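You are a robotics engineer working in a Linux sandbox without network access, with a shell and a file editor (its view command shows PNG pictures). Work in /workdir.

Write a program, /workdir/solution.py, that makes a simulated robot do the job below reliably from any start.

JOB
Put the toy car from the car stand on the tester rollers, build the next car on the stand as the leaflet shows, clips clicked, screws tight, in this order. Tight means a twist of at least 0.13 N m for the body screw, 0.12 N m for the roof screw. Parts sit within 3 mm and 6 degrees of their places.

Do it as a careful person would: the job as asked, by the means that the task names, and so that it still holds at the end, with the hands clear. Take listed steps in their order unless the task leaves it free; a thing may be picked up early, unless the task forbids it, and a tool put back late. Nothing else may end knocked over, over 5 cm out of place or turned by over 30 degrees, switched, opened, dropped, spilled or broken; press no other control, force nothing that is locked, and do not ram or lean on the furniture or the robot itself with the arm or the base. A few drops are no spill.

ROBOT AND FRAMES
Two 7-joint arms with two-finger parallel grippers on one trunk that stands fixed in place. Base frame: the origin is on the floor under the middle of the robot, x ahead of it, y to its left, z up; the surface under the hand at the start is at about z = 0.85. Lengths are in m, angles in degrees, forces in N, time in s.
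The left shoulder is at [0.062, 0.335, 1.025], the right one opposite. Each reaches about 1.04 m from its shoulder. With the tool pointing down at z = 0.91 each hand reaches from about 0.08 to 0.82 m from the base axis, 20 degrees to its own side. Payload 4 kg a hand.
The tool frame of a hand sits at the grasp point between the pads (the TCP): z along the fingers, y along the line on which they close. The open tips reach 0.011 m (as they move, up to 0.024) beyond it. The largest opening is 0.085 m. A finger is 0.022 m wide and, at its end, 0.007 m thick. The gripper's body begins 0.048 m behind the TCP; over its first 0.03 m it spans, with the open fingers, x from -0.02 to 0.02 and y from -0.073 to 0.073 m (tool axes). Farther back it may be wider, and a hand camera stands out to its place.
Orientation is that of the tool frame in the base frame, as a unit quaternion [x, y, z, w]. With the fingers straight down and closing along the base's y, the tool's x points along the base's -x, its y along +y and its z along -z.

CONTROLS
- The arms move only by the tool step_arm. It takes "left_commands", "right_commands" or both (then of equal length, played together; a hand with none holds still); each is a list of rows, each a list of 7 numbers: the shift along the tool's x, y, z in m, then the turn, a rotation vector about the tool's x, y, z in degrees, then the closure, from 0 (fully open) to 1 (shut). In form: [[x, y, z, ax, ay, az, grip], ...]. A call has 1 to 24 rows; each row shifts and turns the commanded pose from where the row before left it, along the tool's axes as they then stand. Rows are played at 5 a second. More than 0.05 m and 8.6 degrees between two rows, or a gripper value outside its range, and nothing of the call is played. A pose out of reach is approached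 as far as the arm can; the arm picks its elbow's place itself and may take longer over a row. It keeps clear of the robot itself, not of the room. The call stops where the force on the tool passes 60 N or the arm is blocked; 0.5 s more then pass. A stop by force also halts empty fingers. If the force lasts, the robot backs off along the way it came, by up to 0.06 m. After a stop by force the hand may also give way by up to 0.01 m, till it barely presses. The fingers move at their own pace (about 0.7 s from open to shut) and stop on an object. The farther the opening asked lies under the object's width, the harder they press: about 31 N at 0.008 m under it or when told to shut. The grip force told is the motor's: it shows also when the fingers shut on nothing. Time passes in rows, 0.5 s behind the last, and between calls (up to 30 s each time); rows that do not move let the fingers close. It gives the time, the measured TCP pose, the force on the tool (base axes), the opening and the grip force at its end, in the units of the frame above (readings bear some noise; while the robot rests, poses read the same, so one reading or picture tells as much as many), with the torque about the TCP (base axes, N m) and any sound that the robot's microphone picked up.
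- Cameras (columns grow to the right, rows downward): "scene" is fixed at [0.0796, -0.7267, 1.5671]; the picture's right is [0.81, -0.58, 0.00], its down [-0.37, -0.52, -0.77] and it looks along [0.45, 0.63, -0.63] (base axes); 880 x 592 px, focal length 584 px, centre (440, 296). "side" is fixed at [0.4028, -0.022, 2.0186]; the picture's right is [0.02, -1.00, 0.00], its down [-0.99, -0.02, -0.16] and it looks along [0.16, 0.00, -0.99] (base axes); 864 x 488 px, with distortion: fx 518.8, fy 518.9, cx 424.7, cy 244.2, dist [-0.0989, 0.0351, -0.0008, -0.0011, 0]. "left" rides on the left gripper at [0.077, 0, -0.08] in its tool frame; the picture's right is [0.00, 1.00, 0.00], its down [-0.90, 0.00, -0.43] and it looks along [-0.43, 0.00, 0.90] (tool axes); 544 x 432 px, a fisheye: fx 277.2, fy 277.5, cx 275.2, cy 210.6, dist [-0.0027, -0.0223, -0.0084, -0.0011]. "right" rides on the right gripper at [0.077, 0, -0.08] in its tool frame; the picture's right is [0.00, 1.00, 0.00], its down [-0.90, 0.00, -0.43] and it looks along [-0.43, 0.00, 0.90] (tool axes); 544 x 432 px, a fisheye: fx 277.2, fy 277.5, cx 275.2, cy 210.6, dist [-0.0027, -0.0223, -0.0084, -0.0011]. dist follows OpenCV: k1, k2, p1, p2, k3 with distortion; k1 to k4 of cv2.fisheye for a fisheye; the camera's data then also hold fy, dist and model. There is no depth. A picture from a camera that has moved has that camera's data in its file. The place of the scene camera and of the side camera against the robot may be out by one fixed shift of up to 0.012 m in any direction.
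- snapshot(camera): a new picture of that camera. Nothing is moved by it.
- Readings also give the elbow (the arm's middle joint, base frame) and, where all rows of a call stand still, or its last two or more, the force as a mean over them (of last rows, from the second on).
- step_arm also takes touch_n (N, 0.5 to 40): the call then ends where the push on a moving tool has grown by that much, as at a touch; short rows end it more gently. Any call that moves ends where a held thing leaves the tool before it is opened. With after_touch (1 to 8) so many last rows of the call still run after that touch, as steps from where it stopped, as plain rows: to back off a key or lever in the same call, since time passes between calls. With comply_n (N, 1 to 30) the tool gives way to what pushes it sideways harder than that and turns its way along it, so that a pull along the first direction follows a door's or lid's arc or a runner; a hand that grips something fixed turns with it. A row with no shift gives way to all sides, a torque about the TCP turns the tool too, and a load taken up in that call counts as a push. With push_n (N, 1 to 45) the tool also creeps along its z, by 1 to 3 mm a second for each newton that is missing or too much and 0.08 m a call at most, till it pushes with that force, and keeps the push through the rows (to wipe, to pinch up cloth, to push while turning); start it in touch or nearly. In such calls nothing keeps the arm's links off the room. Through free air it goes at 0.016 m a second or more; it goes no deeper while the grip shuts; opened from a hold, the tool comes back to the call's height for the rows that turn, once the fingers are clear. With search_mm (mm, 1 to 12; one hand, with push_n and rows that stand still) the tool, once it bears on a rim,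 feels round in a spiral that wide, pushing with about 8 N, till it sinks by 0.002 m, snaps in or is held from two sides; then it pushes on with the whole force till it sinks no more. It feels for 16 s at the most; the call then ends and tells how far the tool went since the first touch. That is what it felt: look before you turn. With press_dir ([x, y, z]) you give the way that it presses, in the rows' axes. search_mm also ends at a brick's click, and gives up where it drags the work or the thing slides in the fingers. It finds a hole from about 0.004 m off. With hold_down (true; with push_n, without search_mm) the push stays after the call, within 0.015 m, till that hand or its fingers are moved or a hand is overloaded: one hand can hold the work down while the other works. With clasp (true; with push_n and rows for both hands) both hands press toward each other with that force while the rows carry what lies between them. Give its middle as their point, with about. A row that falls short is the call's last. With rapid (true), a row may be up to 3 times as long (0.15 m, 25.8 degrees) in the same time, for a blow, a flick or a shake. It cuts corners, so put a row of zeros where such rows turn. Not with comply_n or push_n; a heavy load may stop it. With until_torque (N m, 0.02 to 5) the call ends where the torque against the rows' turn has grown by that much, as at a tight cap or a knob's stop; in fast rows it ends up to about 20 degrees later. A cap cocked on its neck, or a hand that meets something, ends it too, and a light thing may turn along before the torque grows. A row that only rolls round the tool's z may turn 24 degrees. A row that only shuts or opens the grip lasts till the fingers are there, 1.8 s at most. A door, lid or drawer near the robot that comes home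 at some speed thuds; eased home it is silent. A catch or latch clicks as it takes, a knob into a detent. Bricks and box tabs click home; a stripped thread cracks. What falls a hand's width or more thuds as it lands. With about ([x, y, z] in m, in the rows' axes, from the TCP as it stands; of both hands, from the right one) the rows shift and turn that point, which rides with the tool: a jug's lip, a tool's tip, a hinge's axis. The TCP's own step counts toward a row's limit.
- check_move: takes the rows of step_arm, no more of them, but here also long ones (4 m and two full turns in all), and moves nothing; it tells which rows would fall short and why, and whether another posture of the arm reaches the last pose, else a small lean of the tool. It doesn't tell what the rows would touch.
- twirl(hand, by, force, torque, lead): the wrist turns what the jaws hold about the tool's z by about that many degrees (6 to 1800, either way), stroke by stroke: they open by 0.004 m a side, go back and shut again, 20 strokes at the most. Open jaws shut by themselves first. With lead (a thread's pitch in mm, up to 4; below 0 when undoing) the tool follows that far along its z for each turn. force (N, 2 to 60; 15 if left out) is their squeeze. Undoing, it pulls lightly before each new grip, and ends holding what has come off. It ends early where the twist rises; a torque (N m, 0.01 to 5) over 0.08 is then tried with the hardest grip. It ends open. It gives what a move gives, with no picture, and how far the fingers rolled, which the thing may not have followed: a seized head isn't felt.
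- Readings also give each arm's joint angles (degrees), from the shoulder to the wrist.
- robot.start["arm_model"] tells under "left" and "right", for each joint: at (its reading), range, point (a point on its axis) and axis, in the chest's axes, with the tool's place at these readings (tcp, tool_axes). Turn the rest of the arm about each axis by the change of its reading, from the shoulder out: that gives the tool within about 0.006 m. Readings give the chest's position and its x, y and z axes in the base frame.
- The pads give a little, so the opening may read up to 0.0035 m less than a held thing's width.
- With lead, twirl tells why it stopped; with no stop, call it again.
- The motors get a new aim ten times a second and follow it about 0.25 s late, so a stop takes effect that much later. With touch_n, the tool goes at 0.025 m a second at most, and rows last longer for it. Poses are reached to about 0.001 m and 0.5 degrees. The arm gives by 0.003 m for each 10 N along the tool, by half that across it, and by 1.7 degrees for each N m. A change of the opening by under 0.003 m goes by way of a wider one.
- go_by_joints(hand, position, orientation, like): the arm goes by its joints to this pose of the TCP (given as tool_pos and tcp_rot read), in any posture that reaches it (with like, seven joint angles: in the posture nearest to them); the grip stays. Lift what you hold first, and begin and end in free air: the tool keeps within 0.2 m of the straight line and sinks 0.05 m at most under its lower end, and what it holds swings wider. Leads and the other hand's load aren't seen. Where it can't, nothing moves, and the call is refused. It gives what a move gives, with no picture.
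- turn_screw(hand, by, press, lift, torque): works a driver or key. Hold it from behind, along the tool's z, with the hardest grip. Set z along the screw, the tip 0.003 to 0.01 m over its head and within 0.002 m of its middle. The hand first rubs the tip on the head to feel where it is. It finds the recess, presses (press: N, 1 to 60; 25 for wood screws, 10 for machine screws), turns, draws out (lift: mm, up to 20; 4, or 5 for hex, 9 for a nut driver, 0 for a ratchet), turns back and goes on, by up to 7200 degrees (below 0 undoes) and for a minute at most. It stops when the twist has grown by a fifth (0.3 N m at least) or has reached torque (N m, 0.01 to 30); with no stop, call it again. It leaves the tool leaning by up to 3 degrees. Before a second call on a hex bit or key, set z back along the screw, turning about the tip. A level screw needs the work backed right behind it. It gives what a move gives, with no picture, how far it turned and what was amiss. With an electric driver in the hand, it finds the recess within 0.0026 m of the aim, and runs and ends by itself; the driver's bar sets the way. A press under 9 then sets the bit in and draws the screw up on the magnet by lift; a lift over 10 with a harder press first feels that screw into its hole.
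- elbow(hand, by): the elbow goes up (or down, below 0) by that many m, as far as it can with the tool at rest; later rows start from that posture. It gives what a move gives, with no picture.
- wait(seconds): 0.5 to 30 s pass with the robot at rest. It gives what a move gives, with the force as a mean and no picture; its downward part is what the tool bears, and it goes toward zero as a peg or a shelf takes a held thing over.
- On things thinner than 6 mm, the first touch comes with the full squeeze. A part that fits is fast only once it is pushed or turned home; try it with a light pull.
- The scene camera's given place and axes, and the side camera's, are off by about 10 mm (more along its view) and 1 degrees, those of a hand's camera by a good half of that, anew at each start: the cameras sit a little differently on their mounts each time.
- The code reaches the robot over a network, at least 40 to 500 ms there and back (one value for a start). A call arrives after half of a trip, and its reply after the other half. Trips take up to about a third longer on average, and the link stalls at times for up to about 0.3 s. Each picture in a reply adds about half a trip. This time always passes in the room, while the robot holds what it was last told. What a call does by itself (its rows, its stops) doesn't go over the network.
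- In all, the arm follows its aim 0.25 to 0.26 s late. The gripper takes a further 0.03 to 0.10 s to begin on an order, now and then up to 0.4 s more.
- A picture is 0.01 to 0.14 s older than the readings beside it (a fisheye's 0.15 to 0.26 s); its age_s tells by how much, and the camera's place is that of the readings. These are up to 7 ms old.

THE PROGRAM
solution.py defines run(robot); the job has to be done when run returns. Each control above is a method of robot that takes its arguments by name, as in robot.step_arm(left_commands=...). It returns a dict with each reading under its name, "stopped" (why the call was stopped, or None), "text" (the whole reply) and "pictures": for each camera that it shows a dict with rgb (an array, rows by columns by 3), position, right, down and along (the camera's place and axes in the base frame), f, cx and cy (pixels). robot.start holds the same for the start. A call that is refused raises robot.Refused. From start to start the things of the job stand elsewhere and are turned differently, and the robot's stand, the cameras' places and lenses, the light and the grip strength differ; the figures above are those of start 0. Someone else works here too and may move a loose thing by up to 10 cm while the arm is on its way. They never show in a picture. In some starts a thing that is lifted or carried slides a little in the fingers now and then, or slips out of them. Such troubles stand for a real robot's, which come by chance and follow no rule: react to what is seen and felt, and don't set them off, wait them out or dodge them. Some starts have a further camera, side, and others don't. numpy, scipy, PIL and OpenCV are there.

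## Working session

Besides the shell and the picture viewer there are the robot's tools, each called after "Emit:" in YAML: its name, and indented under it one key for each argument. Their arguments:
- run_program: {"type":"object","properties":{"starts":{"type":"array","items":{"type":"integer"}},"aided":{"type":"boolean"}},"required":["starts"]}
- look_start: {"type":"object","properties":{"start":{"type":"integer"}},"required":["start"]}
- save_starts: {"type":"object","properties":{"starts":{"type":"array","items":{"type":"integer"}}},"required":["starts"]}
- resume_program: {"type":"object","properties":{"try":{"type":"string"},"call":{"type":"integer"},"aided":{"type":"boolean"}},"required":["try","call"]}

Start 0 reads:
clock: 0.0
left_tool_pos: [0.3477, 0.1443, 1.2018]
left_tcp_rot: [0.0, 1.0, 0.0, 0.0]
left_force: [0.5, 0.3, -0.6]
left_ft_torque: [0.0, -0.02, 0.05]
left_gripper_width: 0.0851
left_grip_force: 0.0
left_joint angles: [27.3, 5.0, -6.1, 72.7, 0.5, 102.3, 146.7]
left_elbow: [0.0951, 0.3176, 1.4429]
right_tool_pos: [0.3428, -0.1552, 1.2098]
right_tcp_rot: [0.0, 1.0, 0.0, 0.0]
right_force: [-0.2, -0.5, -0.5]
right_ft_torque: [0.03, 0.0, 0.01]
right_gripper_width: 0.0853
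right_grip_force: 0.1
right_joint angles: [31.0, 3.7, -0.5, 72.6, 0.0, 103.7, 148.4]
right_elbow: [0.0859, -0.3212, 1.4438]
chest position: [-0.0, 0.0001, 1.0247]
chest axes: [[1.0, -0.0002, 0.0], [0.0002, 1.0, 0.0], [0.0, 0.0, 1.0]]
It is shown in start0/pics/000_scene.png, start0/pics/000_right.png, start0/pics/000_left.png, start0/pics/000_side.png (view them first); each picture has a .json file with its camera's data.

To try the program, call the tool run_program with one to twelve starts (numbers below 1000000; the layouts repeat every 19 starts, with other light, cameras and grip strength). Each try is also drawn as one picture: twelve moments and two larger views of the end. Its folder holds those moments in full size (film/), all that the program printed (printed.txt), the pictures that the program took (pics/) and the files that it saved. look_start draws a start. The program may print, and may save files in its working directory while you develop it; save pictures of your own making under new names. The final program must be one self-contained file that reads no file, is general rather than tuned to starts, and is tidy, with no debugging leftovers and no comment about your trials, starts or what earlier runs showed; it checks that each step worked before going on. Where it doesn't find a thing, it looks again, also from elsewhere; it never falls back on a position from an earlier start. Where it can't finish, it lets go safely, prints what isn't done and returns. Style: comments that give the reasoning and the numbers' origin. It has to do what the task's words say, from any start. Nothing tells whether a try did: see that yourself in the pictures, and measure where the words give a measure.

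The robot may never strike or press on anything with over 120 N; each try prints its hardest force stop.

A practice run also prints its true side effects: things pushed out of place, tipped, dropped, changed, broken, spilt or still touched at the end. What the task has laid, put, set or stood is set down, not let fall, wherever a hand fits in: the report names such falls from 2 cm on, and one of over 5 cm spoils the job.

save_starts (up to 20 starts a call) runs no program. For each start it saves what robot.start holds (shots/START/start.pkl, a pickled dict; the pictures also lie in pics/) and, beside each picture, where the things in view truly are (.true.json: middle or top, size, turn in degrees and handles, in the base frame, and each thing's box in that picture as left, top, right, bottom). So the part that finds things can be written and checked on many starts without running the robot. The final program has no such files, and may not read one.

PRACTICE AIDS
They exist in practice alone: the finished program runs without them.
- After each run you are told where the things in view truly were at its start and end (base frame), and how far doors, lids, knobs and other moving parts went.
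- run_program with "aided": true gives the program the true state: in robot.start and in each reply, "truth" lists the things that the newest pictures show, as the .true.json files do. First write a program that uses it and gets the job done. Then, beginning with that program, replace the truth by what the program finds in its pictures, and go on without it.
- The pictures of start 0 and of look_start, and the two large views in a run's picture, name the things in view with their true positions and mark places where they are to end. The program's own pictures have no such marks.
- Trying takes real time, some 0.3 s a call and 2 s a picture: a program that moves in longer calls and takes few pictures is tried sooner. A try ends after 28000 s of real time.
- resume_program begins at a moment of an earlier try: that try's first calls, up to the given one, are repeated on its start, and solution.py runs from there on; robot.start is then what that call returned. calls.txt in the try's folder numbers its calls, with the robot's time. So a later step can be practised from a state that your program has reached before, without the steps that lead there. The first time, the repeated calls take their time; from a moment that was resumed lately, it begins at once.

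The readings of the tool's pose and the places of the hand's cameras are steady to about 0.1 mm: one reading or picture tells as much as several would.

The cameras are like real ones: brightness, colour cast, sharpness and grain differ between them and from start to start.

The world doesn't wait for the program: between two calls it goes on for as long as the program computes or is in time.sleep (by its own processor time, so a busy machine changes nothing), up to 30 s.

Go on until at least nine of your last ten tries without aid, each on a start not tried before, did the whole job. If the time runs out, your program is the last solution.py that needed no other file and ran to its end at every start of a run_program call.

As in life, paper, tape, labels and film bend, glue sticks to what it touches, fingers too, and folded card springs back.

```bash
cd /workdir; ls -laR . | head -50; cat start0/pics/*.json; nproc; free -g; python3 -c "import cv2, numpy, scipy, sys; print(cv2.__version__, numpy.__version__, scipy.__version__, sys.version)"
```

```text
.:
total 16
drwxr-xr-x  4 agent agent 4096 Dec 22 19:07 .
drwxr-xr-x 22 root  root  4096 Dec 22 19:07 ..
drwxr-xr-x  2 agent agent 4096 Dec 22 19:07 pics
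drwxr-xr-x  3 agent agent 4096 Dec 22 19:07 start0

./pics:
total 8
drwxr-xr-x 2 agent agent 4096 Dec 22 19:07 .
drwxr-xr-x 4 agent agent 4096 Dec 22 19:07 ..

./start0:
total 12
drwxr-xr-x 3 agent agent 4096 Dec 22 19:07 .
drwxr-xr-x 4 agent agent 4096 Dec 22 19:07 ..
drwxr-xr-x 2 agent agent 4096 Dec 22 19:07 pics

./start0/pics:
total 1952
drwxr-xr-x 2 agent agent   4096 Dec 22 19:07 .
drwxr-xr-x 3 agent agent   4096 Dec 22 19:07 ..
-rw-r--r-- 1 agent agent    272 Jan  1  1970 000_left.json
-rw-r--r-- 1 agent agent 327555 Jan  1  1970 000_left.png
-rw-r--r-- 1 agent agent    274 Jan  1  1970 000_right.json
-rw-r--r-- 1 agent agent 332961 Jan  1  1970 000_right.png
-rw-r--r-- 1 agent agent    198 Jan  1  1970 000_scene.json
-rw-r--r-- 1 agent agent 743261 Jan  1  1970 000_scene.png
-rw-r--r-- 1 agent agent    278 Jan  1  1970 000_side.json
-rw-r--r-- 1 agent agent 563743 Jan  1  1970 000_side.png
{"position": [0.2709, 0.1443, 1.282], "right": [0.0003, 1.0, -0.001], "down": [0.9025, 0.0001, 0.4306], "along": [0.4306, -0.0009, -0.9025], "f": 277.2, "cx": 275.2, "cy": 210.6, "fy": 277.5, "dist": [-0.0027, -0.0223, -0.0084, -0.0011], "model": "fisheye", "age_s": 0.19}{"position": [0.2657, -0.1547, 1.2891], "right": [0.0002, 1.0, -0.0006], "down": [0.9025, -0.0, 0.4307], "along": [0.4307, -0.0006, -0.9025], "f": 277.2, "cx": 275.2, "cy": 210.6, "fy": 277.5, "dist": [-0.0027, -0.0223, -0.0084, -0.0011], "model": "fisheye", "age_s": 0.214}{"position": [0.0796, -0.7267, 1.5671], "right": [0.8144, -0.5803, 0.0], "down": [-0.3678, -0.5161, -0.7735], "along": [0.4489, 0.6299, -0.6338], "f": 583.5, "cx": 440.0, "cy": 296.0, "age_s": 0.09}{"position": [0.4028, -0.022, 2.0186], "right": [0.0178, -0.9998, 0.0], "down": [-0.9871, -0.0175, -0.1589], "along": [0.1589, 0.0028, -0.9873],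 "f": 518.8, "cx": 424.7, "cy": 244.2, "fy": 518.9, "dist": [-0.0989, 0.0351, -0.0008, -0.0011, 0], "model": "radial", "age_s": 0.123}2
               total        used        free      shared  buff/cache   available
Mem:               3           0           3           0           0           3
Swap:              0           0           0
4.12.0 2.3.5 1.16.1 3.13.15 (main, Aug  5 2026, 12:25:43) [GCC 15.3.0]
```

View /workdir/start0/pics/000_scene.png

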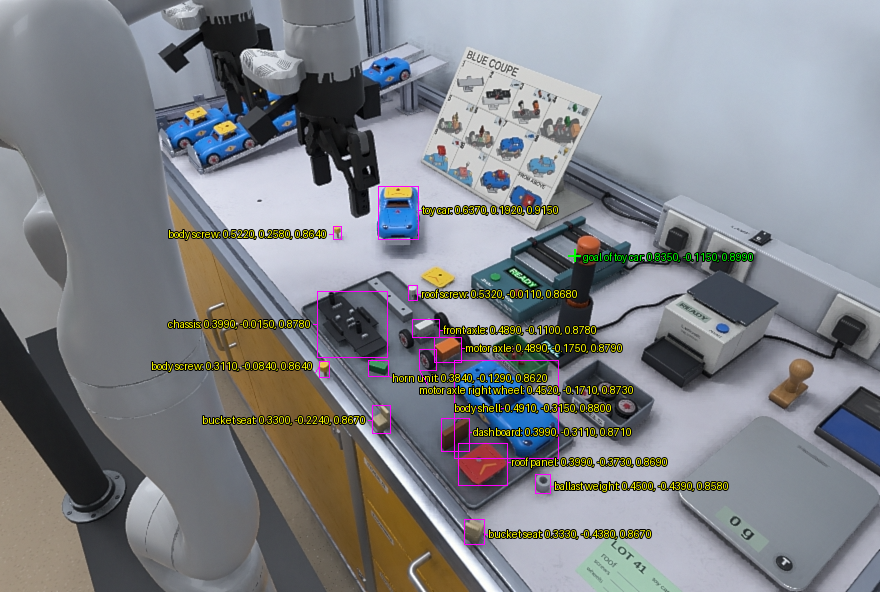

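View /workdir/start0/pics/000_right.png

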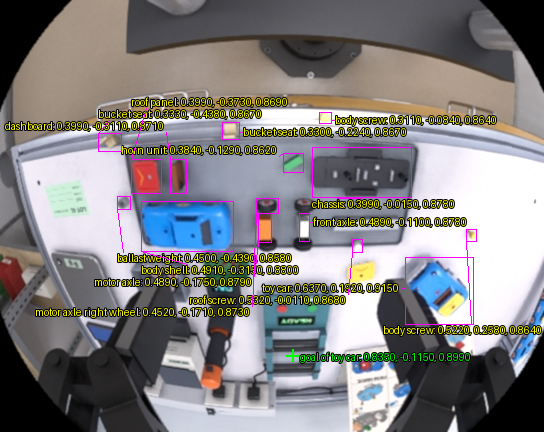

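View /workdir/start0/pics/000_left.png

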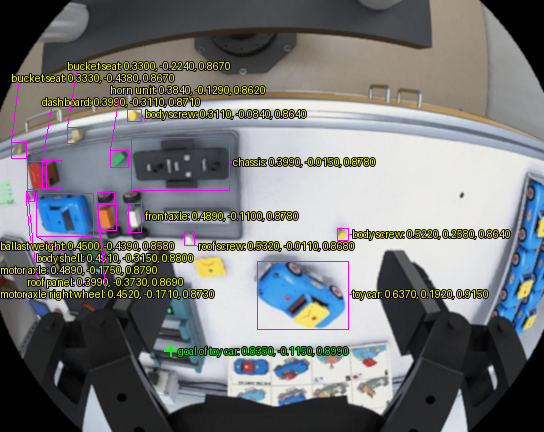

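View /workdir/start0/pics/000_side.png

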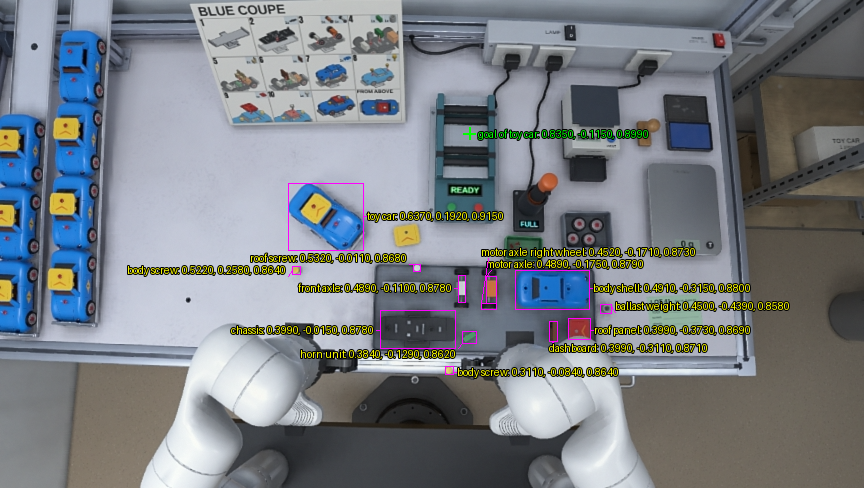

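Emit:
save_starts:
  starts: [0,1,2,3,4,5,6,7,8,9,10,11,12,13,14,15,16,17,18]

```text
shots/0: start.pkl, pics/000_scene.true.json, pics/000_right.true.json, pics/000_left.true.json, pics/000_side.true.json
shots/1: start.pkl, pics/000_scene.true.json, pics/000_right.true.json, pics/000_left.true.json, pics/000_side.true.json
shots/2: start.pkl, pics/000_scene.true.json, pics/000_right.true.json, pics/000_left.true.json, pics/000_side.true.json
shots/3: start.pkl, pics/000_scene.true.json, pics/000_right.true.json, pics/000_left.true.json, pics/000_side.true.json
shots/4: start.pkl, pics/000_scene.true.json, pics/000_right.true.json, pics/000_left.true.json, pics/000_side.true.json
shots/5: start.pkl, pics/000_scene.true.json, pics/000_right.true.json, pics/000_left.true.json, pics/000_side.true.json
shots/6: start.pkl, pics/000_scene.true.json, pics/000_right.true.json, pics/000_left.true.json, pics/000_side.true.json
shots/7: start.pkl, pics/000_scene.true.json, pics/000_right.true.json, pics/000_left.true.json, pics/000_side.true.json
shots/8: start.pkl, pics/000_scene.true.json, pics/000_right.true.json, pics/000_left.true.json, pics/000_side.true.json
shots/9: start.pkl, pics/000_scene.true.json, pics/000_right.true.json, pics/000_left.true.json, pics/000_side.true.json
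shots/10: start.pkl, pics/000_scene.true.json, pics/000_right.true.json, pics/000_left.true.json, pics/000_side.true.json
shots/11: start.pkl, pics/000_scene.true.json, pics/000_right.true.json, pics/000_left.true.json, pics/000_side.true.json
shots/12: start.pkl, pics/000_scene.true.json, pics/000_right.true.json, pics/000_left.true.json, pics/000_side.true.json
shots/13: start.pkl, pics/000_scene.true.json, pics/000_right.true.json, pics/000_left.true.json, pics/000_side.true.json
shots/14: start.pkl, pics/000_scene.true.json, pics/000_right.true.json, pics/000_left.true.json, pics/000_side.true.json
shots/15: start.pkl, pics/000_scene.true.json, pics/000_right.true.json, pics/000_left.true.json, pics/000_side.true.json
shots/16: start.pkl, pics/000_scene.true.json, pics/000_right.true.json, pics/000_left.true.json, pics/000_side.true.json
shots/17: start.pkl, pics/000_scene.true.json, pics/000_right.true.json, pics/000_left.true.json, pics/000_side.true.json
shots/18: start.pkl, pics/000_scene.true.json, pics/000_right.true.json, pics/000_left.true.json, pics/000_side.true.json
```

```bash
cd /workdir; ls shots/0 shots/0/pics; cat shots/0/pics/000_side.true.json; echo; python3 -c "
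import pickle
s=pickle.load(open('shots/0/start.pkl','rb'))
for k,v in s.items():
    if k=='pictures':
        for c,p in v.items(): print(c,{a:(b.shape if a=='rgb' else b) for a,b in p.items()})
    else: print(k,':',v)
"
```

```text
shots/0:
pics
start.pkl

shots/0/pics:
000_left.json
000_left.png
000_left.true.json
000_right.json
000_right.png
000_right.true.json
000_scene.json
000_scene.png
000_scene.true.json
000_side.json
000_side.png
000_side.true.json
{"time_s": 0.0, "things": [{"name": "toy car", "centre": [0.637, 0.192, 0.915], "size": [0.084, 0.164, 0.054], "yaw": -35.0, "tilt": 0, "foot_top_z": [0.887, 0.942], "box": [288, 183, 363, 250]}, {"name": "tester rollers", "top": [0.835, -0.115, 0.899], "size": [0.1, 0.184], "yaw": -90.0}, {"name": "chassis", "centre": [0.399, -0.015, 0.878], "size": [0.081, 0.165, 0.028], "yaw": 0.0, "tilt": 0, "foot_top_z": [0.864, 0.892], "box": [380, 310, 455, 348]}, {"name": "ballast weight", "centre": [0.45, -0.439, 0.858], "size": [0.019, 0.019, 0.016], "yaw": -114.0, "tilt": 0, "foot_top_z": [0.85, 0.866], "box": [600, 304, 611, 313]}, {"name": "body shell", "centre": [0.491, -0.315, 0.88], "size": [0.082, 0.164, 0.051], "yaw": 0.0, "tilt": 0, "foot_top_z": [0.854, 0.905], "box": [515, 270, 589, 309]}, {"name": "front axle", "centre": [0.489, -0.11, 0.878], "size": [0.061, 0.014, 0.018], "yaw": 0.0, "tilt": 0, "foot_top_z": [0.869, 0.887], "box": [458, 275, 465, 302]}, {"name": "motor axle", "centre": [0.489, -0.175, 0.879], "size": [0.061, 0.022, 0.02], "yaw": 0.0, "tilt": 0, "foot_top_z": [0.869, 0.889], "box": [486, 276, 496, 303]}, {"name": "dashboard", "centre": [0.399, -0.311, 0.871], "size": [0.044, 0.013, 0.035], "yaw": 0.0, "tilt": 0, "foot_top_z": [0.854, 0.889], "box": [549, 321, 557, 341]}, {"name": "horn unit",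 "centre": [0.384, -0.129, 0.862], "size": [0.03, 0.012, 0.016], "yaw": 122.0, "tilt": 0, "foot_top_z": [0.854, 0.87], "box": [462, 331, 476, 343]}, {"name": "bucket seat", "centre": [0.333, -0.438, 0.867], "size": [0.019, 0.02, 0.035], "yaw": 118.0, "tilt": 0, "foot_top_z": [0.85, 0.885]}, {"name": "bucket seat", "centre": [0.33, -0.224, 0.867], "size": [0.019, 0.02, 0.035], "yaw": -88.0, "tilt": 0, "foot_top_z": [0.85, 0.885]}, {"name": "roof panel", "centre": [0.399, -0.373, 0.869], "size": [0.057, 0.045, 0.007], "yaw": 0.0, "tilt": 0, "foot_top_z": [0.866, 0.873], "box": [568, 318, 590, 339]}, {"name": "body screw", "centre": [0.522, 0.258, 0.864], "size": [0.015, 0.015, 0.028], "yaw": -124.0, "tilt": 0, "foot_top_z": [0.85, 0.877], "box": [292, 266, 300, 274]}, {"name": "body screw", "centre": [0.311, -0.084, 0.864], "size": [0.015, 0.015, 0.028], "yaw": 29.0, "tilt": 0, "foot_top_z": [0.85, 0.877], "box": [445, 366, 453, 374]}, {"name": "roof screw", "centre": [0.532, -0.011, 0.868], "size": [0.015, 0.015, 0.028], "yaw": 21.0, "tilt": 0, "foot_top_z": [0.854, 0.881], "box": [413, 264, 420, 271]}, {"name": "motor axle right wheel", "centre": [0.452, -0.171, 0.873], "moves": "turns", "axis": [1.0, 0.0, 0.0], "pivot": [0.452, -0.171, 0.873], "now": 0.0, "shut_open": [0.0, 360.0], "box": [481, 303, 496, 309]}]}
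stopped : None
text : clock: 0.0
left_tool_pos: [0.3477, 0.1443, 1.2018]
left_tcp_rot: [0.0, 1.0, 0.0, 0.0]
left_force: [0.5, 0.3, -0.6]
left_ft_torque: [0.0, -0.02, 0.05]
left_gripper_width: 0.0851
left_grip_force: 0.0
left_joint angles: [27.3, 5.0, -6.1, 72.7, 0.5, 102.3, 146.7]
left_elbow: [0.0951, 0.3176, 1.4429]
right_tool_pos: [0.3428, -0.1552, 1.2098]
right_tcp_rot: [0.0, 1.0, 0.0, 0.0]
right_force: [-0.2, -0.5, -0.5]
right_ft_torque: [0.03, 0.0, 0.01]
right_gripper_width: 0.0853
right_grip_force: 0.1
right_joint angles: [31.0, 3.7, -0.5, 72.6, 0.0, 103.7, 148.4]
right_elbow: [0.0859, -0.3212, 1.4438]
chest position: [-0.0, 0.0001, 1.0247]
chest axes: [[1.0, -0.0002, 0.0], [0.0002, 1.0, 0.0], [0.0, 0.0, 1.0]]
clock : 0.0
left_tool_pos : [0.3477, 0.1443, 1.2018]
left_tcp_rot : [0.0, 1.0, 0.0, 0.0]
left_force : [0.5, 0.3, -0.6]
left_ft_torque : [0.0, -0.02, 0.05]
left_gripper_width : 0.0851
left_grip_force : 0.0
left_joint angles : [27.3, 5.0, -6.1, 72.7, 0.5, 102.3, 146.7]
left_elbow : [0.0951, 0.3176, 1.4429]
right_tool_pos : [0.3428, -0.1552, 1.2098]
right_tcp_rot : [0.0, 1.0, 0.0, 0.0]
right_force : [-0.2, -0.5, -0.5]
right_ft_torque : [0.03, 0.0, 0.01]
right_gripper_width : 0.0853
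right_grip_force : 0.1
right_joint angles : [31.0, 3.7, -0.5, 72.6, 0.0, 103.7, 148.4]
right_elbow : [0.0859, -0.3212, 1.4438]
chest position : [-0.0, 0.0001, 1.0247]
chest axes : [[1.0, -0.0002, 0.0], [0.0002, 1.0, 0.0], [0.0, 0.0, 1.0]]
scene {'position': array([ 0.0796, -0.7267,  1.5671]), 'right': array([ 0.8144, -0.5803,  0.    ]), 'down': array([-0.3678, -0.5161, -0.7735]), 'along': array([ 0.4489,  0.6299, -0.6338]), 'f': 583.5, 'cx': 440.0, 'cy': 296.0, 'age_s': 0.09, 'rgb': (592, 880, 3)}
right {'position': array([ 0.2657, -0.1547,  1.2891]), 'right': array([ 2.e-04,  1.e+00, -6.e-04]), 'down': array([ 0.9025, -0.    ,  0.4307]), 'along': array([ 4.307e-01, -6.000e-04, -9.025e-01]), 'f': 277.2, 'cx': 275.2, 'cy': 210.6, 'fy': 277.5, 'dist': array([-0.0027, -0.0223, -0.0084, -0.0011]), 'model': 'fisheye', 'age_s': 0.214, 'rgb': (432, 544, 3)}
left {'position': array([0.2709, 0.1443, 1.282 ]), 'right': array([ 3.e-04,  1.e+00, -1.e-03]), 'down': array([9.025e-01, 1.000e-04, 4.306e-01]), 'along': array([ 4.306e-01, -9.000e-04, -9.025e-01]), 'f': 277.2, 'cx': 275.2, 'cy': 210.6, 'fy': 277.5, 'dist': array([-0.0027, -0.0223, -0.0084, -0.0011]), 'model': 'fisheye', 'age_s': 0.19, 'rgb': (432, 544, 3)}
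side {'position': array([ 0.4028, -0.022 ,  2.0186]), 'right': array([ 0.0178, -0.9998,  0.    ]), 'down': array([-0.9871, -0.0175, -0.1589]), 'along': array([ 0.1589,  0.0028, -0.9873]), 'f': 518.8, 'cx': 424.7, 'cy': 244.2, 'fy': 518.9, 'dist': array([-0.0989,  0.0351, -0.0008, -0.0011,  0.    ]), 'model': 'radial', 'age_s': 0.123, 'rgb': (488, 864, 3)}
arm_model : {'left': {'at': [27.32, 4.98, -6.09, 72.74, 0.54, 102.3, 146.74], 'range': [[-175.0, 175.0], [-126.0, 126.0], [-175.0, 175.0], [2.0, 145.0], [-175.0, 175.0], [-117.0, 117.0], [-175.0, 175.0]], 'point': [[0.06, 0.33, -0.1284], [0.0625, 0.3348, 0.0], [0.0816, 0.3321, 0.2096], [0.0943, 0.3183, 0.4192], [0.2611, 0.2013, 0.4637], [0.3475, 0.1444, 0.4863], [0.3474, 0.1442, 0.3188]], 'axis': [[0.0, 0.0, -1.0], [0.459, 0.8884, 0.0], [0.0771, -0.0399, 0.9962], [0.5503, 0.8349, -0.0092], [0.8169, -0.536, 0.2131], [0.5486, 0.8361, 0.0], [0.0001, -0.0001, -1.0]], 'slides': [False, False, False, False, False, False, False], 'tcp': [0.3475, 0.1442, 0.1768], 'tool_axes': [[-1.0, 0.0002, -0.0001], [0.0002, 1.0, -0.0001], [0.0001, -0.0001, -1.0]]}, 'right': {'at': [31.01, 3.7, -0.54, 72.56, 0.03, 103.74, 148.44], 'range': [[-175.0, 175.0], [-126.0, 126.0], [-175.0, 175.0], [2.0, 145.0], [-175.0, 175.0], [-117.0, 117.0], [-175.0, 175.0]], 'point': [[0.06, -0.33, -0.1284], [0.0628, -0.3346, 0.0], [0.0777, -0.3331, 0.2099], [0.086, -0.3206, 0.4199], [0.2552, -0.2093, 0.4694], [0.3428, -0.1553, 0.4946], [0.3427, -0.1551, 0.3271]], 'axis': [[0.0, 0.0, 1.0], [-0.5153, 0.857, 0.0], [-0.0553, -0.0333, -0.9979], [-0.5233, 0.8521, 0.0006], [-0.8278, -0.5082, -0.2375], [-0.5232, 0.8522, 0.0], [0.0, 0.0, 1.0]], 'slides': [False, False, False, False, False, False, False], 'tcp': [0.3427, -0.1551, 0.1851], 'tool_axes': [[-1.0, 0.0002, 0.0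], [0.0002, 1.0, 0.0], [0.0, 0.0, -1.0]]}}
```

```bash
cd /workdir; mkdir -p dev; python3 -c "
import pickle, cv2, numpy as np, json
ims=[]
for i in range(19):
    s=pickle.load(open(f'shots/{i}/start.pkl','rb'))
    print(i, list(s['pictures']), s['left_tool_pos'], s['right_tool_pos'], s['chest position'], s['pictures']['scene']['position'], s['pictures']['scene']['f'], s['pictures']['left']['f'])
    ims.append(s['pictures']['side']['rgb'][:,:,::-1] if 'side' in s['pictures'] else None)
s=pickle.load(open(f'shots/0/start.pkl','rb'))
im=s['pictures']['scene']['rgb'][:,:,::-1]
cv2.imwrite('dev/a.png', cv2.resize(im[40:240,410:610],None,fx=5,fy=5,interpolation=cv2.INTER_CUBIC))
im=s['pictures']['side']['rgb'][:,:,::-1]
cv2.imwrite('dev/b.png', cv2.resize(im[0:130,185:415],None,fx=5,fy=5,interpolation=cv2.INTER_CUBIC))
"
```

```text
0 ['scene', 'right', 'left', 'side'] [0.3477, 0.1443, 1.2018] [0.3428, -0.1552, 1.2098] [-0.0, 0.0001, 1.0247] [ 0.0796 -0.7267  1.5671] 583.5 277.2
1 ['scene', 'right', 'left', 'side'] [0.3091, 0.2147, 1.2248] [0.3644, -0.0934, 1.1623] [0.0001, -0.0, 1.0246] [0.065  0.9806 1.8578] 813.3 277.2
2 ['scene', 'right', 'left', 'side'] [0.3422, 0.1563, 1.2189] [0.3302, -0.1802, 1.2238] [0.0001, 0.0001, 1.0248] [0.8321 0.7941 2.0358] 763.1 277.2
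3 ['scene', 'right', 'left', 'side'] [0.3292, 0.1822, 1.2045] [0.4344, -0.1504, 1.1047] [-0.0002, 0.0001, 1.0247] [0.0342 0.9504 1.9087] 813.3 277.2
4 ['scene', 'right', 'left', 'side'] [0.3578, 0.1153, 1.1509] [0.3472, -0.1446, 1.17] [0.0, -0.0, 1.0247] [0.1515 0.5913 1.7009] 813.3 277.2
5 ['scene', 'right', 'left', 'side'] [0.3972, 0.2313, 1.1647] [0.4378, -0.1396, 1.1047] [-0.0001, -0.0, 1.0247] [0.7063 0.6264 1.7694] 686.3 277.2
6 ['scene', 'right', 'left', 'side'] [0.3824, 0.2551, 1.1401] [0.3705, -0.0645, 1.1518] [-0.0, 0.0, 1.0249] [0.468  0.8686 1.627 ] 778.4 277.2
7 ['scene', 'right', 'left', 'side'] [0.4535, 0.0765, 1.1049] [0.4102, -0.3571, 1.1257] [-0.0001, -0.0001, 1.0248] [0.3293 0.7255 1.5852] 812.2 277.2
8 ['scene', 'right', 'left', 'side'] [0.4181, 0.191, 1.1591] [0.3555, -0.1233, 1.1602] [0.0, -0.0, 1.0248] [0.434  0.7985 1.659 ] 776.7 277.2
9 ['scene', 'right', 'left', 'side'] [0.4444, 0.1177, 1.1322] [0.3878, -0.2474, 1.187] [0.0, 0.0, 1.0248] [0.3135 0.8783 1.896 ] 813.3 277.2
10 ['scene', 'right', 'left', 'side'] [0.3375, 0.1661, 1.2075] [0.4362, -0.1456, 1.1272] [-0.0002, -0.0001, 1.0249] [0.2884 0.8374 1.5959] 699.9 277.2
11 ['scene', 'right', 'left', 'side'] [0.3455, 0.1488, 1.1644] [0.3498, -0.1386, 1.1694] [0.0001, 0.0001, 1.0248] [ 0.8027 -0.4207  1.7894] 642.9 277.2
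12 ['scene', 'right', 'left', 'side'] [0.3564, 0.1203, 1.1568] [0.4043, -0.2189, 1.1674] [0.0001, 0.0001, 1.0248] [ 0.2336 -0.801   1.5548] 610.1 277.2
13 ['scene', 'right', 'left', 'side'] [0.4142, 0.1999, 1.1533] [0.3532, -0.1297, 1.1848] [-0.0001, -0.0001, 1.0248] [0.2259 0.8521 1.5461] 760.3 277.2
14 ['scene', 'right', 'left', 'side'] [0.3077, 0.2166, 1.2299] [0.4526, -0.079, 1.1048] [0.0001, 0.0002, 1.025] [0.1539 0.7101 1.5895] 773.9 277.2
15 ['scene', 'right', 'left', 'side'] [0.4272, 0.1697, 1.1326] [0.4071, -0.2135, 1.1308] [-0.0002, 0.0, 1.0249] [0.3242 0.6763 1.6289] 813.3 277.2
16 ['scene', 'right', 'left', 'side'] [0.3602, 0.108, 1.1723] [0.3321, -0.1767, 1.2206] [-0.0, 0.0, 1.0248] [ 0.1817 -1.0843  1.7687] 813.3 277.2
17 ['scene', 'right', 'left', 'side'] [0.3666, 0.0845, 1.2009] [0.3366, -0.1683, 1.1952] [0.0001, -0.0001, 1.0249] [ 0.2941 -0.7647  1.5708] 630.6 277.2
18 ['scene', 'right', 'left', 'side'] [0.3473, 0.1441, 1.1965] [0.327, -0.1861, 1.1889] [0.0001, 0.0002, 1.0247] [0.3228 0.7047 1.596 ] 758.4 277.2
```

View /workdir/dev/b.png

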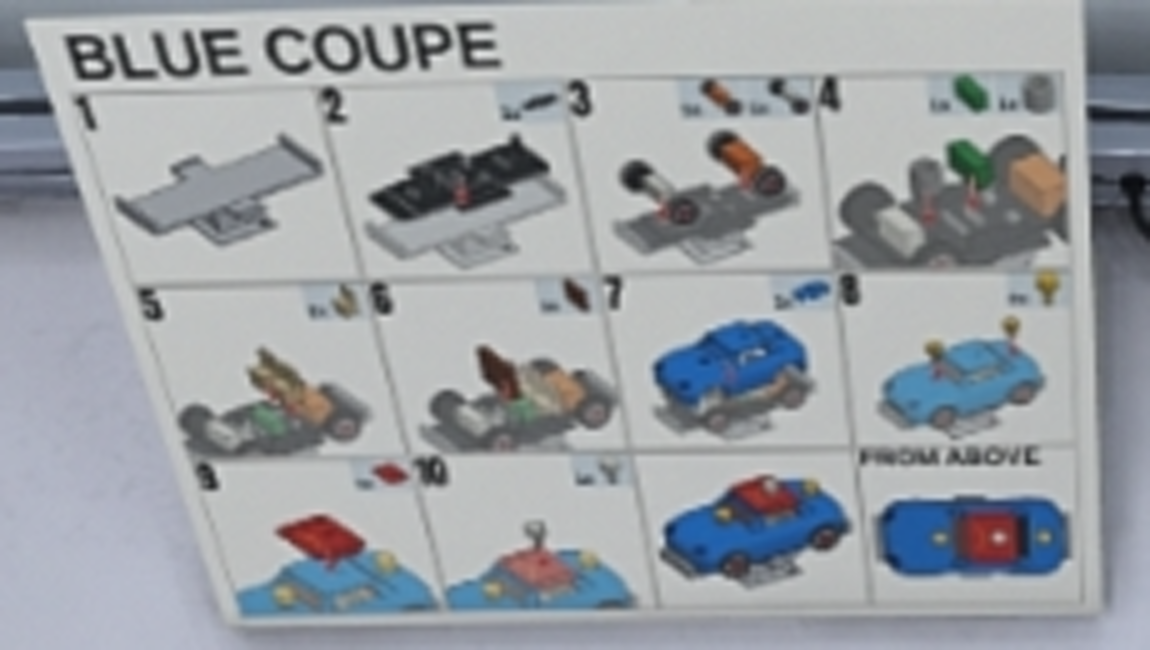

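```bash
cd /workdir; python3 -c "
import pickle, cv2, numpy as np, json
ims=[]
for i in range(19):
    s=pickle.load(open(f'shots/{i}/start.pkl','rb'))
    p=s['pictures']['side']
    print(i,p['rgb'].shape,p['position'],p['f'],p.get('model'), s['pictures']['scene']['rgb'].shape, s['pictures']['scene'].get('model'), s['pictures']['left']['rgb'].shape, s['pictures']['left']['cx'],s['pictures']['left']['dist'])
    im=cv2.resize(p['rgb'][:,:,::-1],(864,488)).copy()
    cv2.putText(im,str(i),(10,40),0,1.2,(0,0,255),3)
    ims.append(im)
cv2.imwrite('dev/a.png',np.vstack([np.hstack(ims[1+2*r:3+2*r]) for r in range(3)]))
cv2.imwrite('dev/b.png',np.vstack([np.hstack(ims[7+2*r:9+2*r]) for r in range(3)]))
cv2.imwrite('dev/c.png',np.vstack([np.hstack(ims[13+2*r:15+2*r]) for r in range(3)]))
"
```

```text
0 (488, 864, 3) [ 0.4028 -0.022   2.0186] 518.8 radial (592, 880, 3) None (432, 544, 3) 275.2 [-0.0027 -0.0223 -0.0084 -0.0011]
1 (488, 864, 3) [0.6849 0.1316 1.9886] 515.8 radial (592, 880, 3) None (432, 544, 3) 275.2 [-0.0027 -0.0223 -0.0084 -0.0011]
2 (488, 864, 3) [0.189  0.812  2.0362] 603.9 radial (592, 880, 3) None (432, 544, 3) 275.2 [-0.0027 -0.0223 -0.0084 -0.0011]
3 (488, 864, 3) [0.318  0.2426 1.975 ] 593.1 radial (592, 880, 3) None (432, 544, 3) 275.2 [-0.0027 -0.0223 -0.0084 -0.0011]
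4 (488, 864, 3) [ 0.6015 -0.3441  1.9085] 517.0 radial (592, 880, 3) None (432, 544, 3) 275.2 [-0.0027 -0.0223 -0.0084 -0.0011]
5 (488, 864, 3) [ 0.1938 -0.0316  1.9478] 404.4 radial (592, 880, 3) None (432, 544, 3) 275.2 [-0.0027 -0.0223 -0.0084 -0.0011]
6 (488, 864, 3) [0.4394 0.1695 2.0065] 563.5 radial (592, 880, 3) None (432, 544, 3) 275.2 [-0.0027 -0.0223 -0.0084 -0.0011]
7 (488, 864, 3) [ 0.3315 -0.8687  1.5851] 495.0 radial (592, 880, 3) None (432, 544, 3) 275.2 [-0.0027 -0.0223 -0.0084 -0.0011]
8 (488, 864, 3) [0.4381 0.2225 1.983 ] 592.1 radial (592, 880, 3) None (432, 544, 3) 275.2 [-0.0027 -0.0223 -0.0084 -0.0011]
9 (488, 864, 3) [ 0.6617 -0.1573  1.9965] 603.9 radial (592, 880, 3) None (432, 544, 3) 275.2 [-0.0027 -0.0223 -0.0084 -0.0011]
10 (488, 864, 3) [ 0.6301 -0.0148  1.9939] 472.9 radial (592, 880, 3) None (432, 544, 3) 275.2 [-0.0027 -0.0223 -0.0084 -0.0011]
11 (488, 864, 3) [0.0351 0.156  2.2466] 603.9 radial (592, 880, 3) None (432, 544, 3) 275.2 [-0.0027 -0.0223 -0.0084 -0.0011]
12 (488, 864, 3) [ 0.6913 -0.0943  1.9774] 513.2 radial (592, 880, 3) None (432, 544, 3) 275.2 [-0.0027 -0.0223 -0.0084 -0.0011]
13 (488, 864, 3) [0.1734 0.4012 2.2673] 603.9 radial (592, 880, 3) None (432, 544, 3) 275.2 [-0.0027 -0.0223 -0.0084 -0.0011]
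14 (488, 864, 3) [0.3721 0.1227 1.9756] 556.6 radial (592, 880, 3) None (432, 544, 3) 275.2 [-0.0027 -0.0223 -0.0084 -0.0011]
15 (488, 864, 3) [0.2272 0.0404 1.9503] 539.0 radial (592, 880, 3) None (432, 544, 3) 275.2 [-0.0027 -0.0223 -0.0084 -0.0011]
16 (488, 864, 3) [ 0.6017 -0.3376  1.9507] 522.5 radial (592, 880, 3) None (432, 544, 3) 275.2 [-0.0027 -0.0223 -0.0084 -0.0011]
17 (488, 864, 3) [-0.0294  0.1408  2.2612] 603.9 radial (592, 880, 3) None (432, 544, 3) 275.2 [-0.0027 -0.0223 -0.0084 -0.0011]
18 (488, 864, 3) [ 0.6916 -0.3532  1.9074] 532.3 radial (592, 880, 3) None (432, 544, 3) 275.2 [-0.0027 -0.0223 -0.0084 -0.0011]
```

View /workdir/dev/a.png

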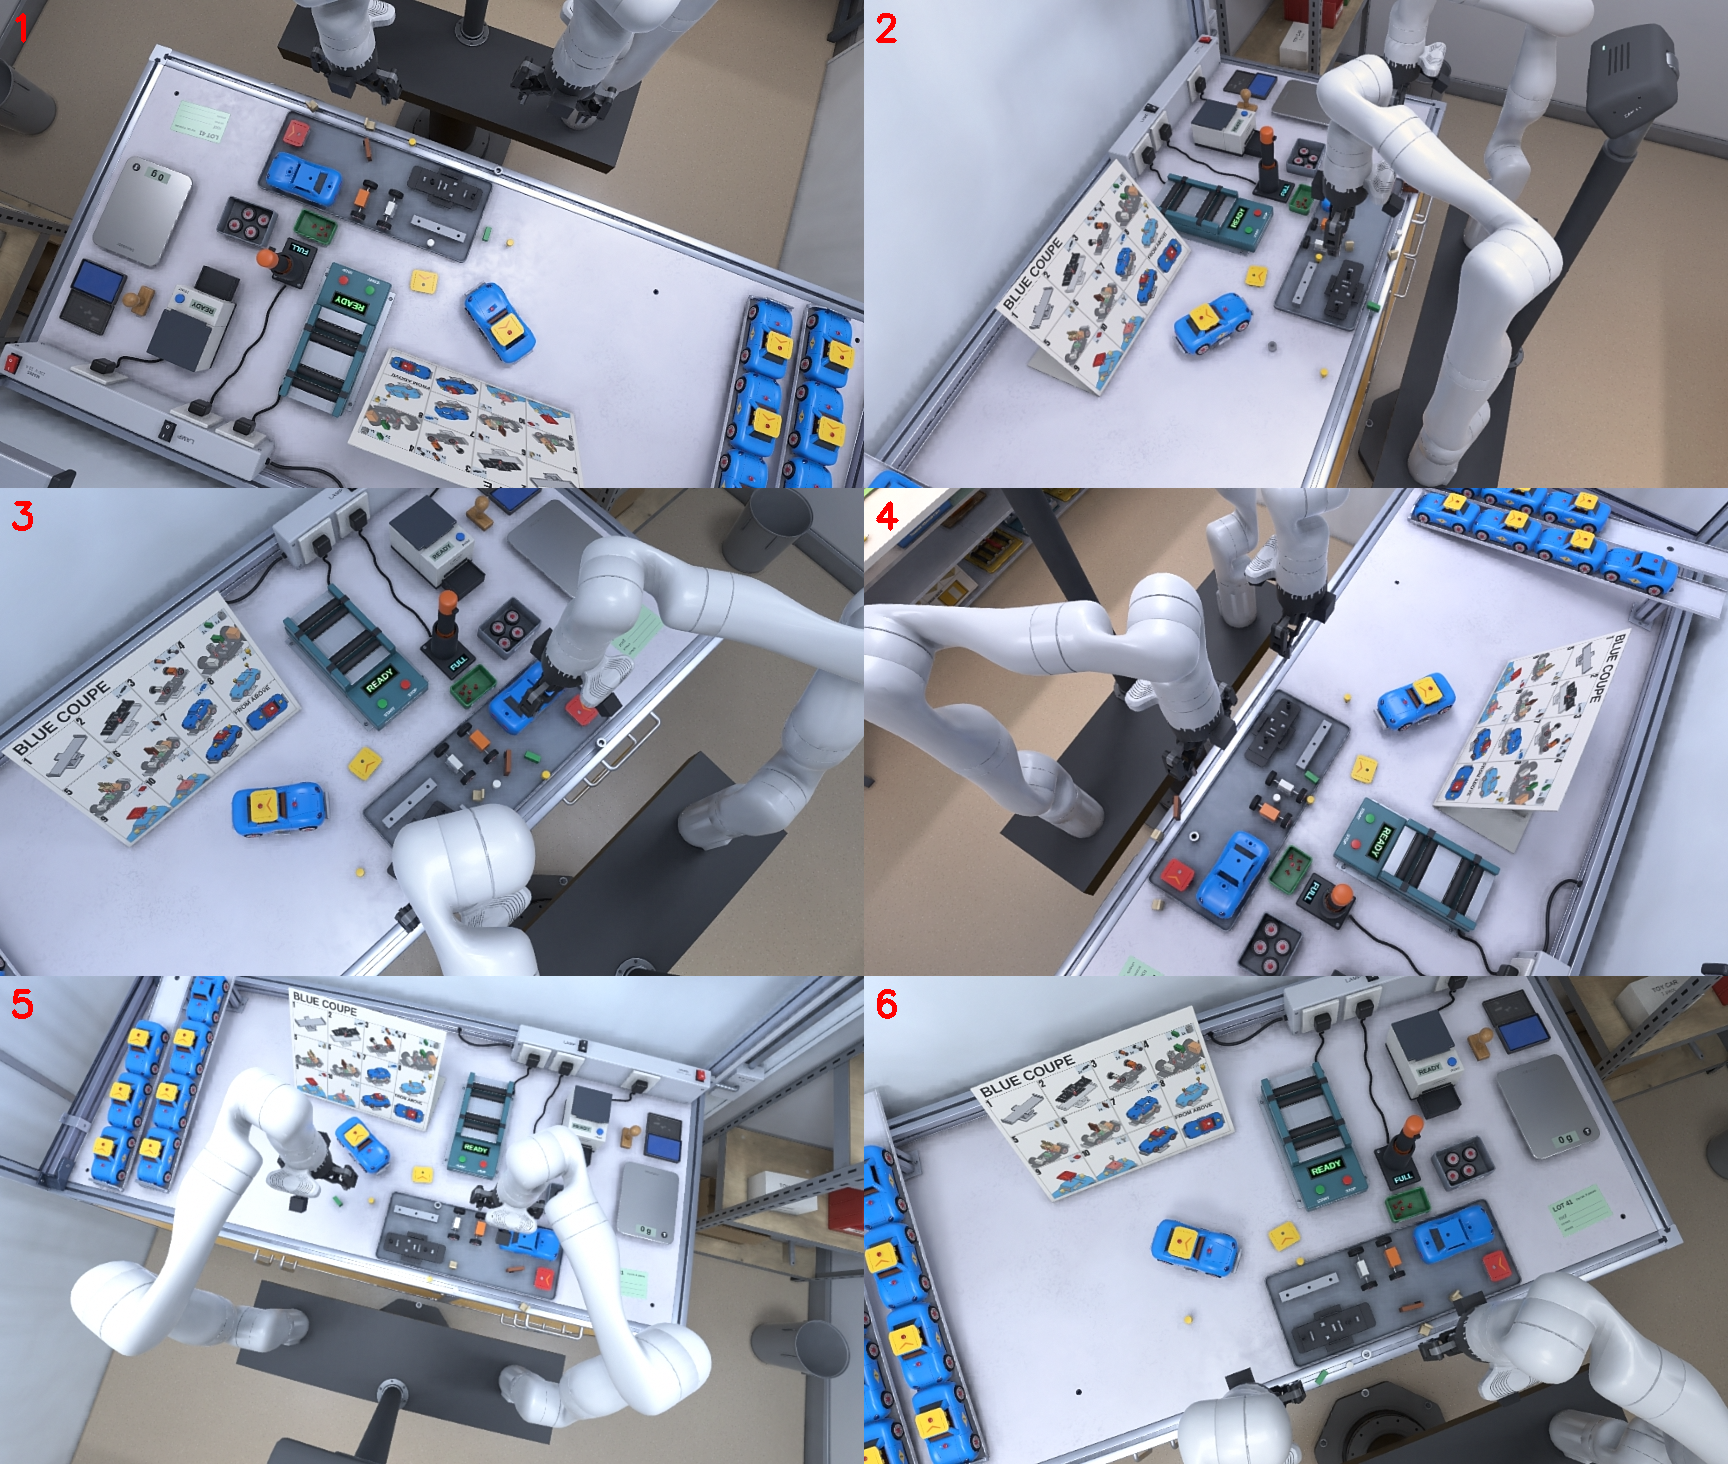

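```bash
cd /workdir; cat > dev/truth.py <<'E'
import json,glob
def truth(i):
    out={}
    for f in sorted(glob.glob(f'/workdir/shots/{i}/pics/*.true.json')):
        for t in json.load(open(f))['things']:
            c=t.get('centre',t.get('top'))
            out[(t['name'],tuple(c))]=t
    return out
if __name__=='__main__':
    T=[truth(i) for i in range(19)]
    names=sorted({k[0] for t in T for k in t})
    for n in names:
        if 'wheel' in n: continue
        print(n, {tuple(v['size']) for t in T for k,v in t.items() if k[0]==n and 'size' in v})
        print('  '+' | '.join(f"{i}:"+','.join(f"{int(c*1000)}" for c in k[1])+f",{v.get('yaw',0):.0f}"+(f",T{v['tilt']}" if v.get('tilt') else '') for i,t in enumerate(T) for k,v in t.items() if k[0]==n))
    print(names)
E
python3 dev/truth.py
```

```text
ballast weight {(0.019, 0.019, 0.016)}
  0:450,-439,858,-114 | 1:319,184,858,-151 | 2:455,231,858,146 | 3:326,-255,858,-83 | 4:333,-243,862,-2 | 5:479,2,862,-174 | 6:378,43,858,155 | 7:472,181,858,-53 | 8:542,359,858,-44 | 9:458,200,858,84 | 10:410,-119,862,65 | 11:478,32,862,47 | 12:321,-32,858,32 | 13:437,295,858,51 | 14:392,-139,862,-23 | 15:334,-265,862,-28 | 16:337,-176,862,51 | 17:424,121,862,-111 | 18:284,-143,858,108
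body screw {(0.015, 0.015, 0.028)}
  0:522,258,864,-124 | 0:311,-84,864,29 | 1:328,-19,864,15 | 1:466,261,864,-140 | 2:432,-23,868,146 | 2:326,259,864,-10 | 3:355,-122,868,-105 | 3:456,257,864,3 | 4:496,-58,864,170 | 4:450,188,864,-62 | 5:447,182,864,97 | 5:276,-24,864,113 | 6:596,103,864,112 | 6:561,352,864,65 | 7:270,-174,864,-36 | 7:361,-84,868,57 | 8:363,49,864,-106 | 8:540,183,865,110,T105 | 9:359,-224,868,-25 | 9:530,-95,868,162 | 10:493,278,864,-23 | 10:523,54,868,85 | 11:434,21,868,-40 | 11:445,246,864,-146 | 12:499,89,864,127 | 12:463,14,868,-88 | 13:383,-34,868,23 | 13:532,108,868,-113 | 14:342,7,864,145 | 14:330,-134,864,168 | 15:500,46,864,36 | 15:374,-169,868,59 | 16:496,-88,864,-107 | 16:266,50,864,-164 | 17:437,219,864,-136 | 17:269,-33,864,176 | 18:483,-9,868,-170 | 18:293,-4,864,160
body shell {(0.082, 0.164, 0.051)}
  0:491,-315,880,0 | 1:491,-215,880,0 | 2:441,-265,880,0 | 3:491,-215,880,0 | 4:441,-265,880,0 | 5:441,-265,880,0 | 6:541,-215,880,0 | 7:441,-365,880,0 | 8:541,-215,880,0 | 9:491,-365,880,0 | 10:491,-215,880,0 | 11:441,-215,880,0 | 12:491,-365,880,0 | 13:491,-215,880,0 | 14:491,-215,880,0 | 15:441,-315,880,0 | 16:441,-315,880,0 | 17:441,-265,880,0 | 18:441,-315,880,0
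bonnet screw {(0.009, 0.009, 0.01)}
  7:568,115,923,-35
bucket seat {(0.019, 0.02, 0.035)}
  0:333,-438,867,118 | 0:330,-224,867,-88 | 1:321,-124,867,-172 | 1:322,-267,867,-118 | 2:375,-91,871,19 | 2:268,-102,867,40 | 3:332,148,867,151 | 3:415,-1,871,134 | 4:347,-390,867,-67 | 4:266,-280,867,-87 | 5:328,-76,871,88 | 5:263,-285,867,154 | 6:420,-168,871,-66 | 6:382,-85,867,-134 | 7:402,-91,871,122 | 7:262,-133,867,1 | 8:474,-37,871,1 | 8:379,-259,867,173 | 9:330,-452,867,-16 | 9:319,-108,867,-41 | 10:319,-87,867,-62 | 10:324,-180,867,-28 | 11:282,-218,867,76 | 11:356,-335,867,15 | 12:514,-13,871,92 | 12:331,-203,867,34 | 13:379,-195,871,-22 | 13:313,-194,867,-21 | 14:376,-97,871,-46 | 14:333,42,867,-17 | 15:326,-127,871,159 | 15:270,-433,867,160 | 16:463,-19,871,-102 | 16:263,-410,867,-108 | 17:264,-114,867,96 | 17:284,-201,867,-23 | 18:332,-44,871,-114 | 18:338,-439,867,-91
chassis {(0.081, 0.165, 0.028)}
  0:399,-15,878,0 | 1:399,85,878,0 | 2:349,35,878,0 | 3:420,136,878,-167,T1 | 4:349,35,878,0 | 5:349,35,878,0 | 6:449,85,878,0 | 7:319,48,875,145,T8 | 8:449,85,878,0 | 9:399,-65,878,0 | 10:399,85,878,0 | 11:299,78,876,-12,T4 | 12:399,-65,878,0 | 13:399,85,878,0 | 14:402,210,873,3,T6 | 15:357,53,878,-25,T2 | 16:349,-15,878,0 | 17:349,35,878,0 | 18:430,181,864,147
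dashboard {(0.044, 0.013, 0.035)}
  0:399,-311,871,0 | 1:380,-107,871,-151 | 2:275,-335,867,10 | 3:423,-85,871,-47 | 4:268,-214,867,122 | 5:353,-241,871,109 | 6:435,-74,871,-97 | 7:273,-311,867,129 | 8:372,-155,867,47 | 9:451,-487,867,-63 | 10:332,-286,867,73 | 11:275,-151,867,-179 | 12:318,-406,867,-64 | 13:315,-279,867,-92 | 14:404,-347,867,-137 | 15:336,-211,871,77 | 16:365,-253,871,-26 | 17:347,-197,871,77 | 18:282,-324,867,65
direction switch set()
  2:615,-215,1039,0 | 3:665,-165,1039,0 | 5:615,-215,1039,0 | 10:665,-165,1039,0 | 11:615,-165,1039,0 | 15:615,-265,1039,0 | 17:615,-215,1039,0
front axle {(0.061, 0.014, 0.018)}
  0:489,-110,878,0 | 1:489,-10,878,0 | 2:439,-60,878,0 | 3:489,-10,878,0 | 4:439,-60,878,0 | 5:439,-60,878,0 | 6:539,-10,878,0 | 7:439,-160,878,0 | 8:539,-10,878,0 | 9:489,-160,878,0 | 10:489,-10,878,0 | 11:439,-10,878,0 | 12:489,-160,878,0 | 13:489,-10,878,0 | 14:489,-10,878,0 | 15:439,-110,878,0 | 16:439,-110,878,0 | 17:439,-60,878,0 | 18:439,-110,878,0
horn unit {(0.03, 0.012, 0.016)}
  0:384,-129,862,122 | 1:463,208,858,4 | 2:272,56,858,-7 | 3:398,-133,862,-157 | 4:473,-12,862,172 | 5:426,276,858,-125 | 6:367,141,858,-56 | 7:270,-250,858,178 | 8:476,-99,862,77 | 9:419,-193,862,-86 | 10:394,-43,862,-51 | 11:350,-215,862,-49 | 12:329,-255,858,75 | 13:337,-70,858,85 | 14:472,204,858,-143 | 15:260,-114,858,-74 | 16:284,-245,858,-124 | 17:279,-316,858,17 | 18:392,48,862,-60
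motor axle {(0.061, 0.022, 0.02)}
  0:489,-175,879,0 | 1:489,-75,879,0 | 2:439,-125,879,0 | 3:489,-75,879,0 | 4:439,-125,879,0 | 5:439,-125,879,0 | 6:539,-75,879,0 | 7:439,-225,879,0 | 8:539,-75,879,0 | 9:489,-225,879,0 | 10:489,-75,879,0 | 11:439,-75,879,0 | 12:489,-225,879,0 | 13:489,-75,879,0 | 14:489,-75,879,0 | 15:439,-175,879,0 | 16:439,-175,879,0 | 17:439,-125,879,0 | 18:439,-175,879,0
roof panel {(0.057, 0.045, 0.007)}
  0:399,-373,869,0 | 1:399,-273,869,0 | 2:349,-323,869,0 | 3:399,-273,869,0 | 4:349,-323,869,0 | 5:349,-323,869,0 | 6:449,-273,869,0 | 7:349,-423,869,0 | 8:449,-273,869,0 | 9:399,-422,869,0 | 10:399,-273,869,0 | 11:349,-273,869,0 | 12:399,-423,869,0 | 13:399,-272,869,0 | 14:399,-273,869,0 | 15:349,-373,869,0 | 16:349,-373,869,0 | 17:349,-323,869,0 | 18:349,-373,869,0
roof screw {(0.015, 0.015, 0.028)}
  0:532,-11,868,21 | 1:527,99,868,-51 | 2:267,-166,864,-69 | 3:406,-40,868,-87 | 4:435,-91,868,8 | 5:263,-97,864,-106 | 6:370,82,864,18 | 7:348,-147,868,12 | 8:598,-38,864,62 | 9:533,10,868,-133 | 10:328,119,864,10 | 11:346,228,864,-37 | 12:520,171,864,69 | 13:315,-17,864,-35 | 14:548,10,864,-172 | 15:479,-42,868,-114 | 16:464,179,864,38 | 17:363,-115,868,-83 | 18:286,-245,864,86
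tester rollers {(0.1, 0.184)}
  0:835,-115,899,-90 | 1:835,-15,899,-90 | 2:785,-65,899,-90 | 3:835,-15,899,-90 | 4:785,-65,899,-90 | 5:785,-65,899,-90 | 6:885,-15,899,-90 | 7:785,-165,899,-90 | 8:885,-15,899,-90 | 9:835,-165,899,-90 | 10:835,-15,899,-90 | 11:785,-15,899,-90 | 12:835,-165,899,-90 | 13:835,-15,899,-90 | 14:835,-15,899,-90 | 15:785,-115,899,-90 | 16:785,-115,899,-90 | 17:785,-65,899,-90 | 18:785,-115,899,-90
toy car {(0.084, 0.164, 0.054)}
  0:637,192,915,-35 | 1:637,292,915,-35 | 2:587,242,915,-35 | 3:637,292,915,-35 | 4:587,242,915,-35 | 5:587,242,915,-35 | 6:687,292,915,-35 | 7:587,142,915,-35 | 8:687,292,915,-35 | 9:637,142,915,-35 | 10:637,292,915,-35 | 11:587,292,915,-35 | 12:637,142,915,-35 | 13:637,292,915,-35 | 14:637,292,915,-35 | 15:587,192,915,-35 | 16:587,192,915,-35 | 17:587,242,915,-35 | 18:587,192,915,-35
['ballast weight', 'body screw', 'body shell', 'bonnet screw', 'bucket seat', 'chassis', 'dashboard', 'direction switch', 'front axle', 'front right wheel', 'horn unit', 'motor axle', 'motor axle right wheel', 'roof panel', 'roof screw', 'tester rollers', 'toy car']
```

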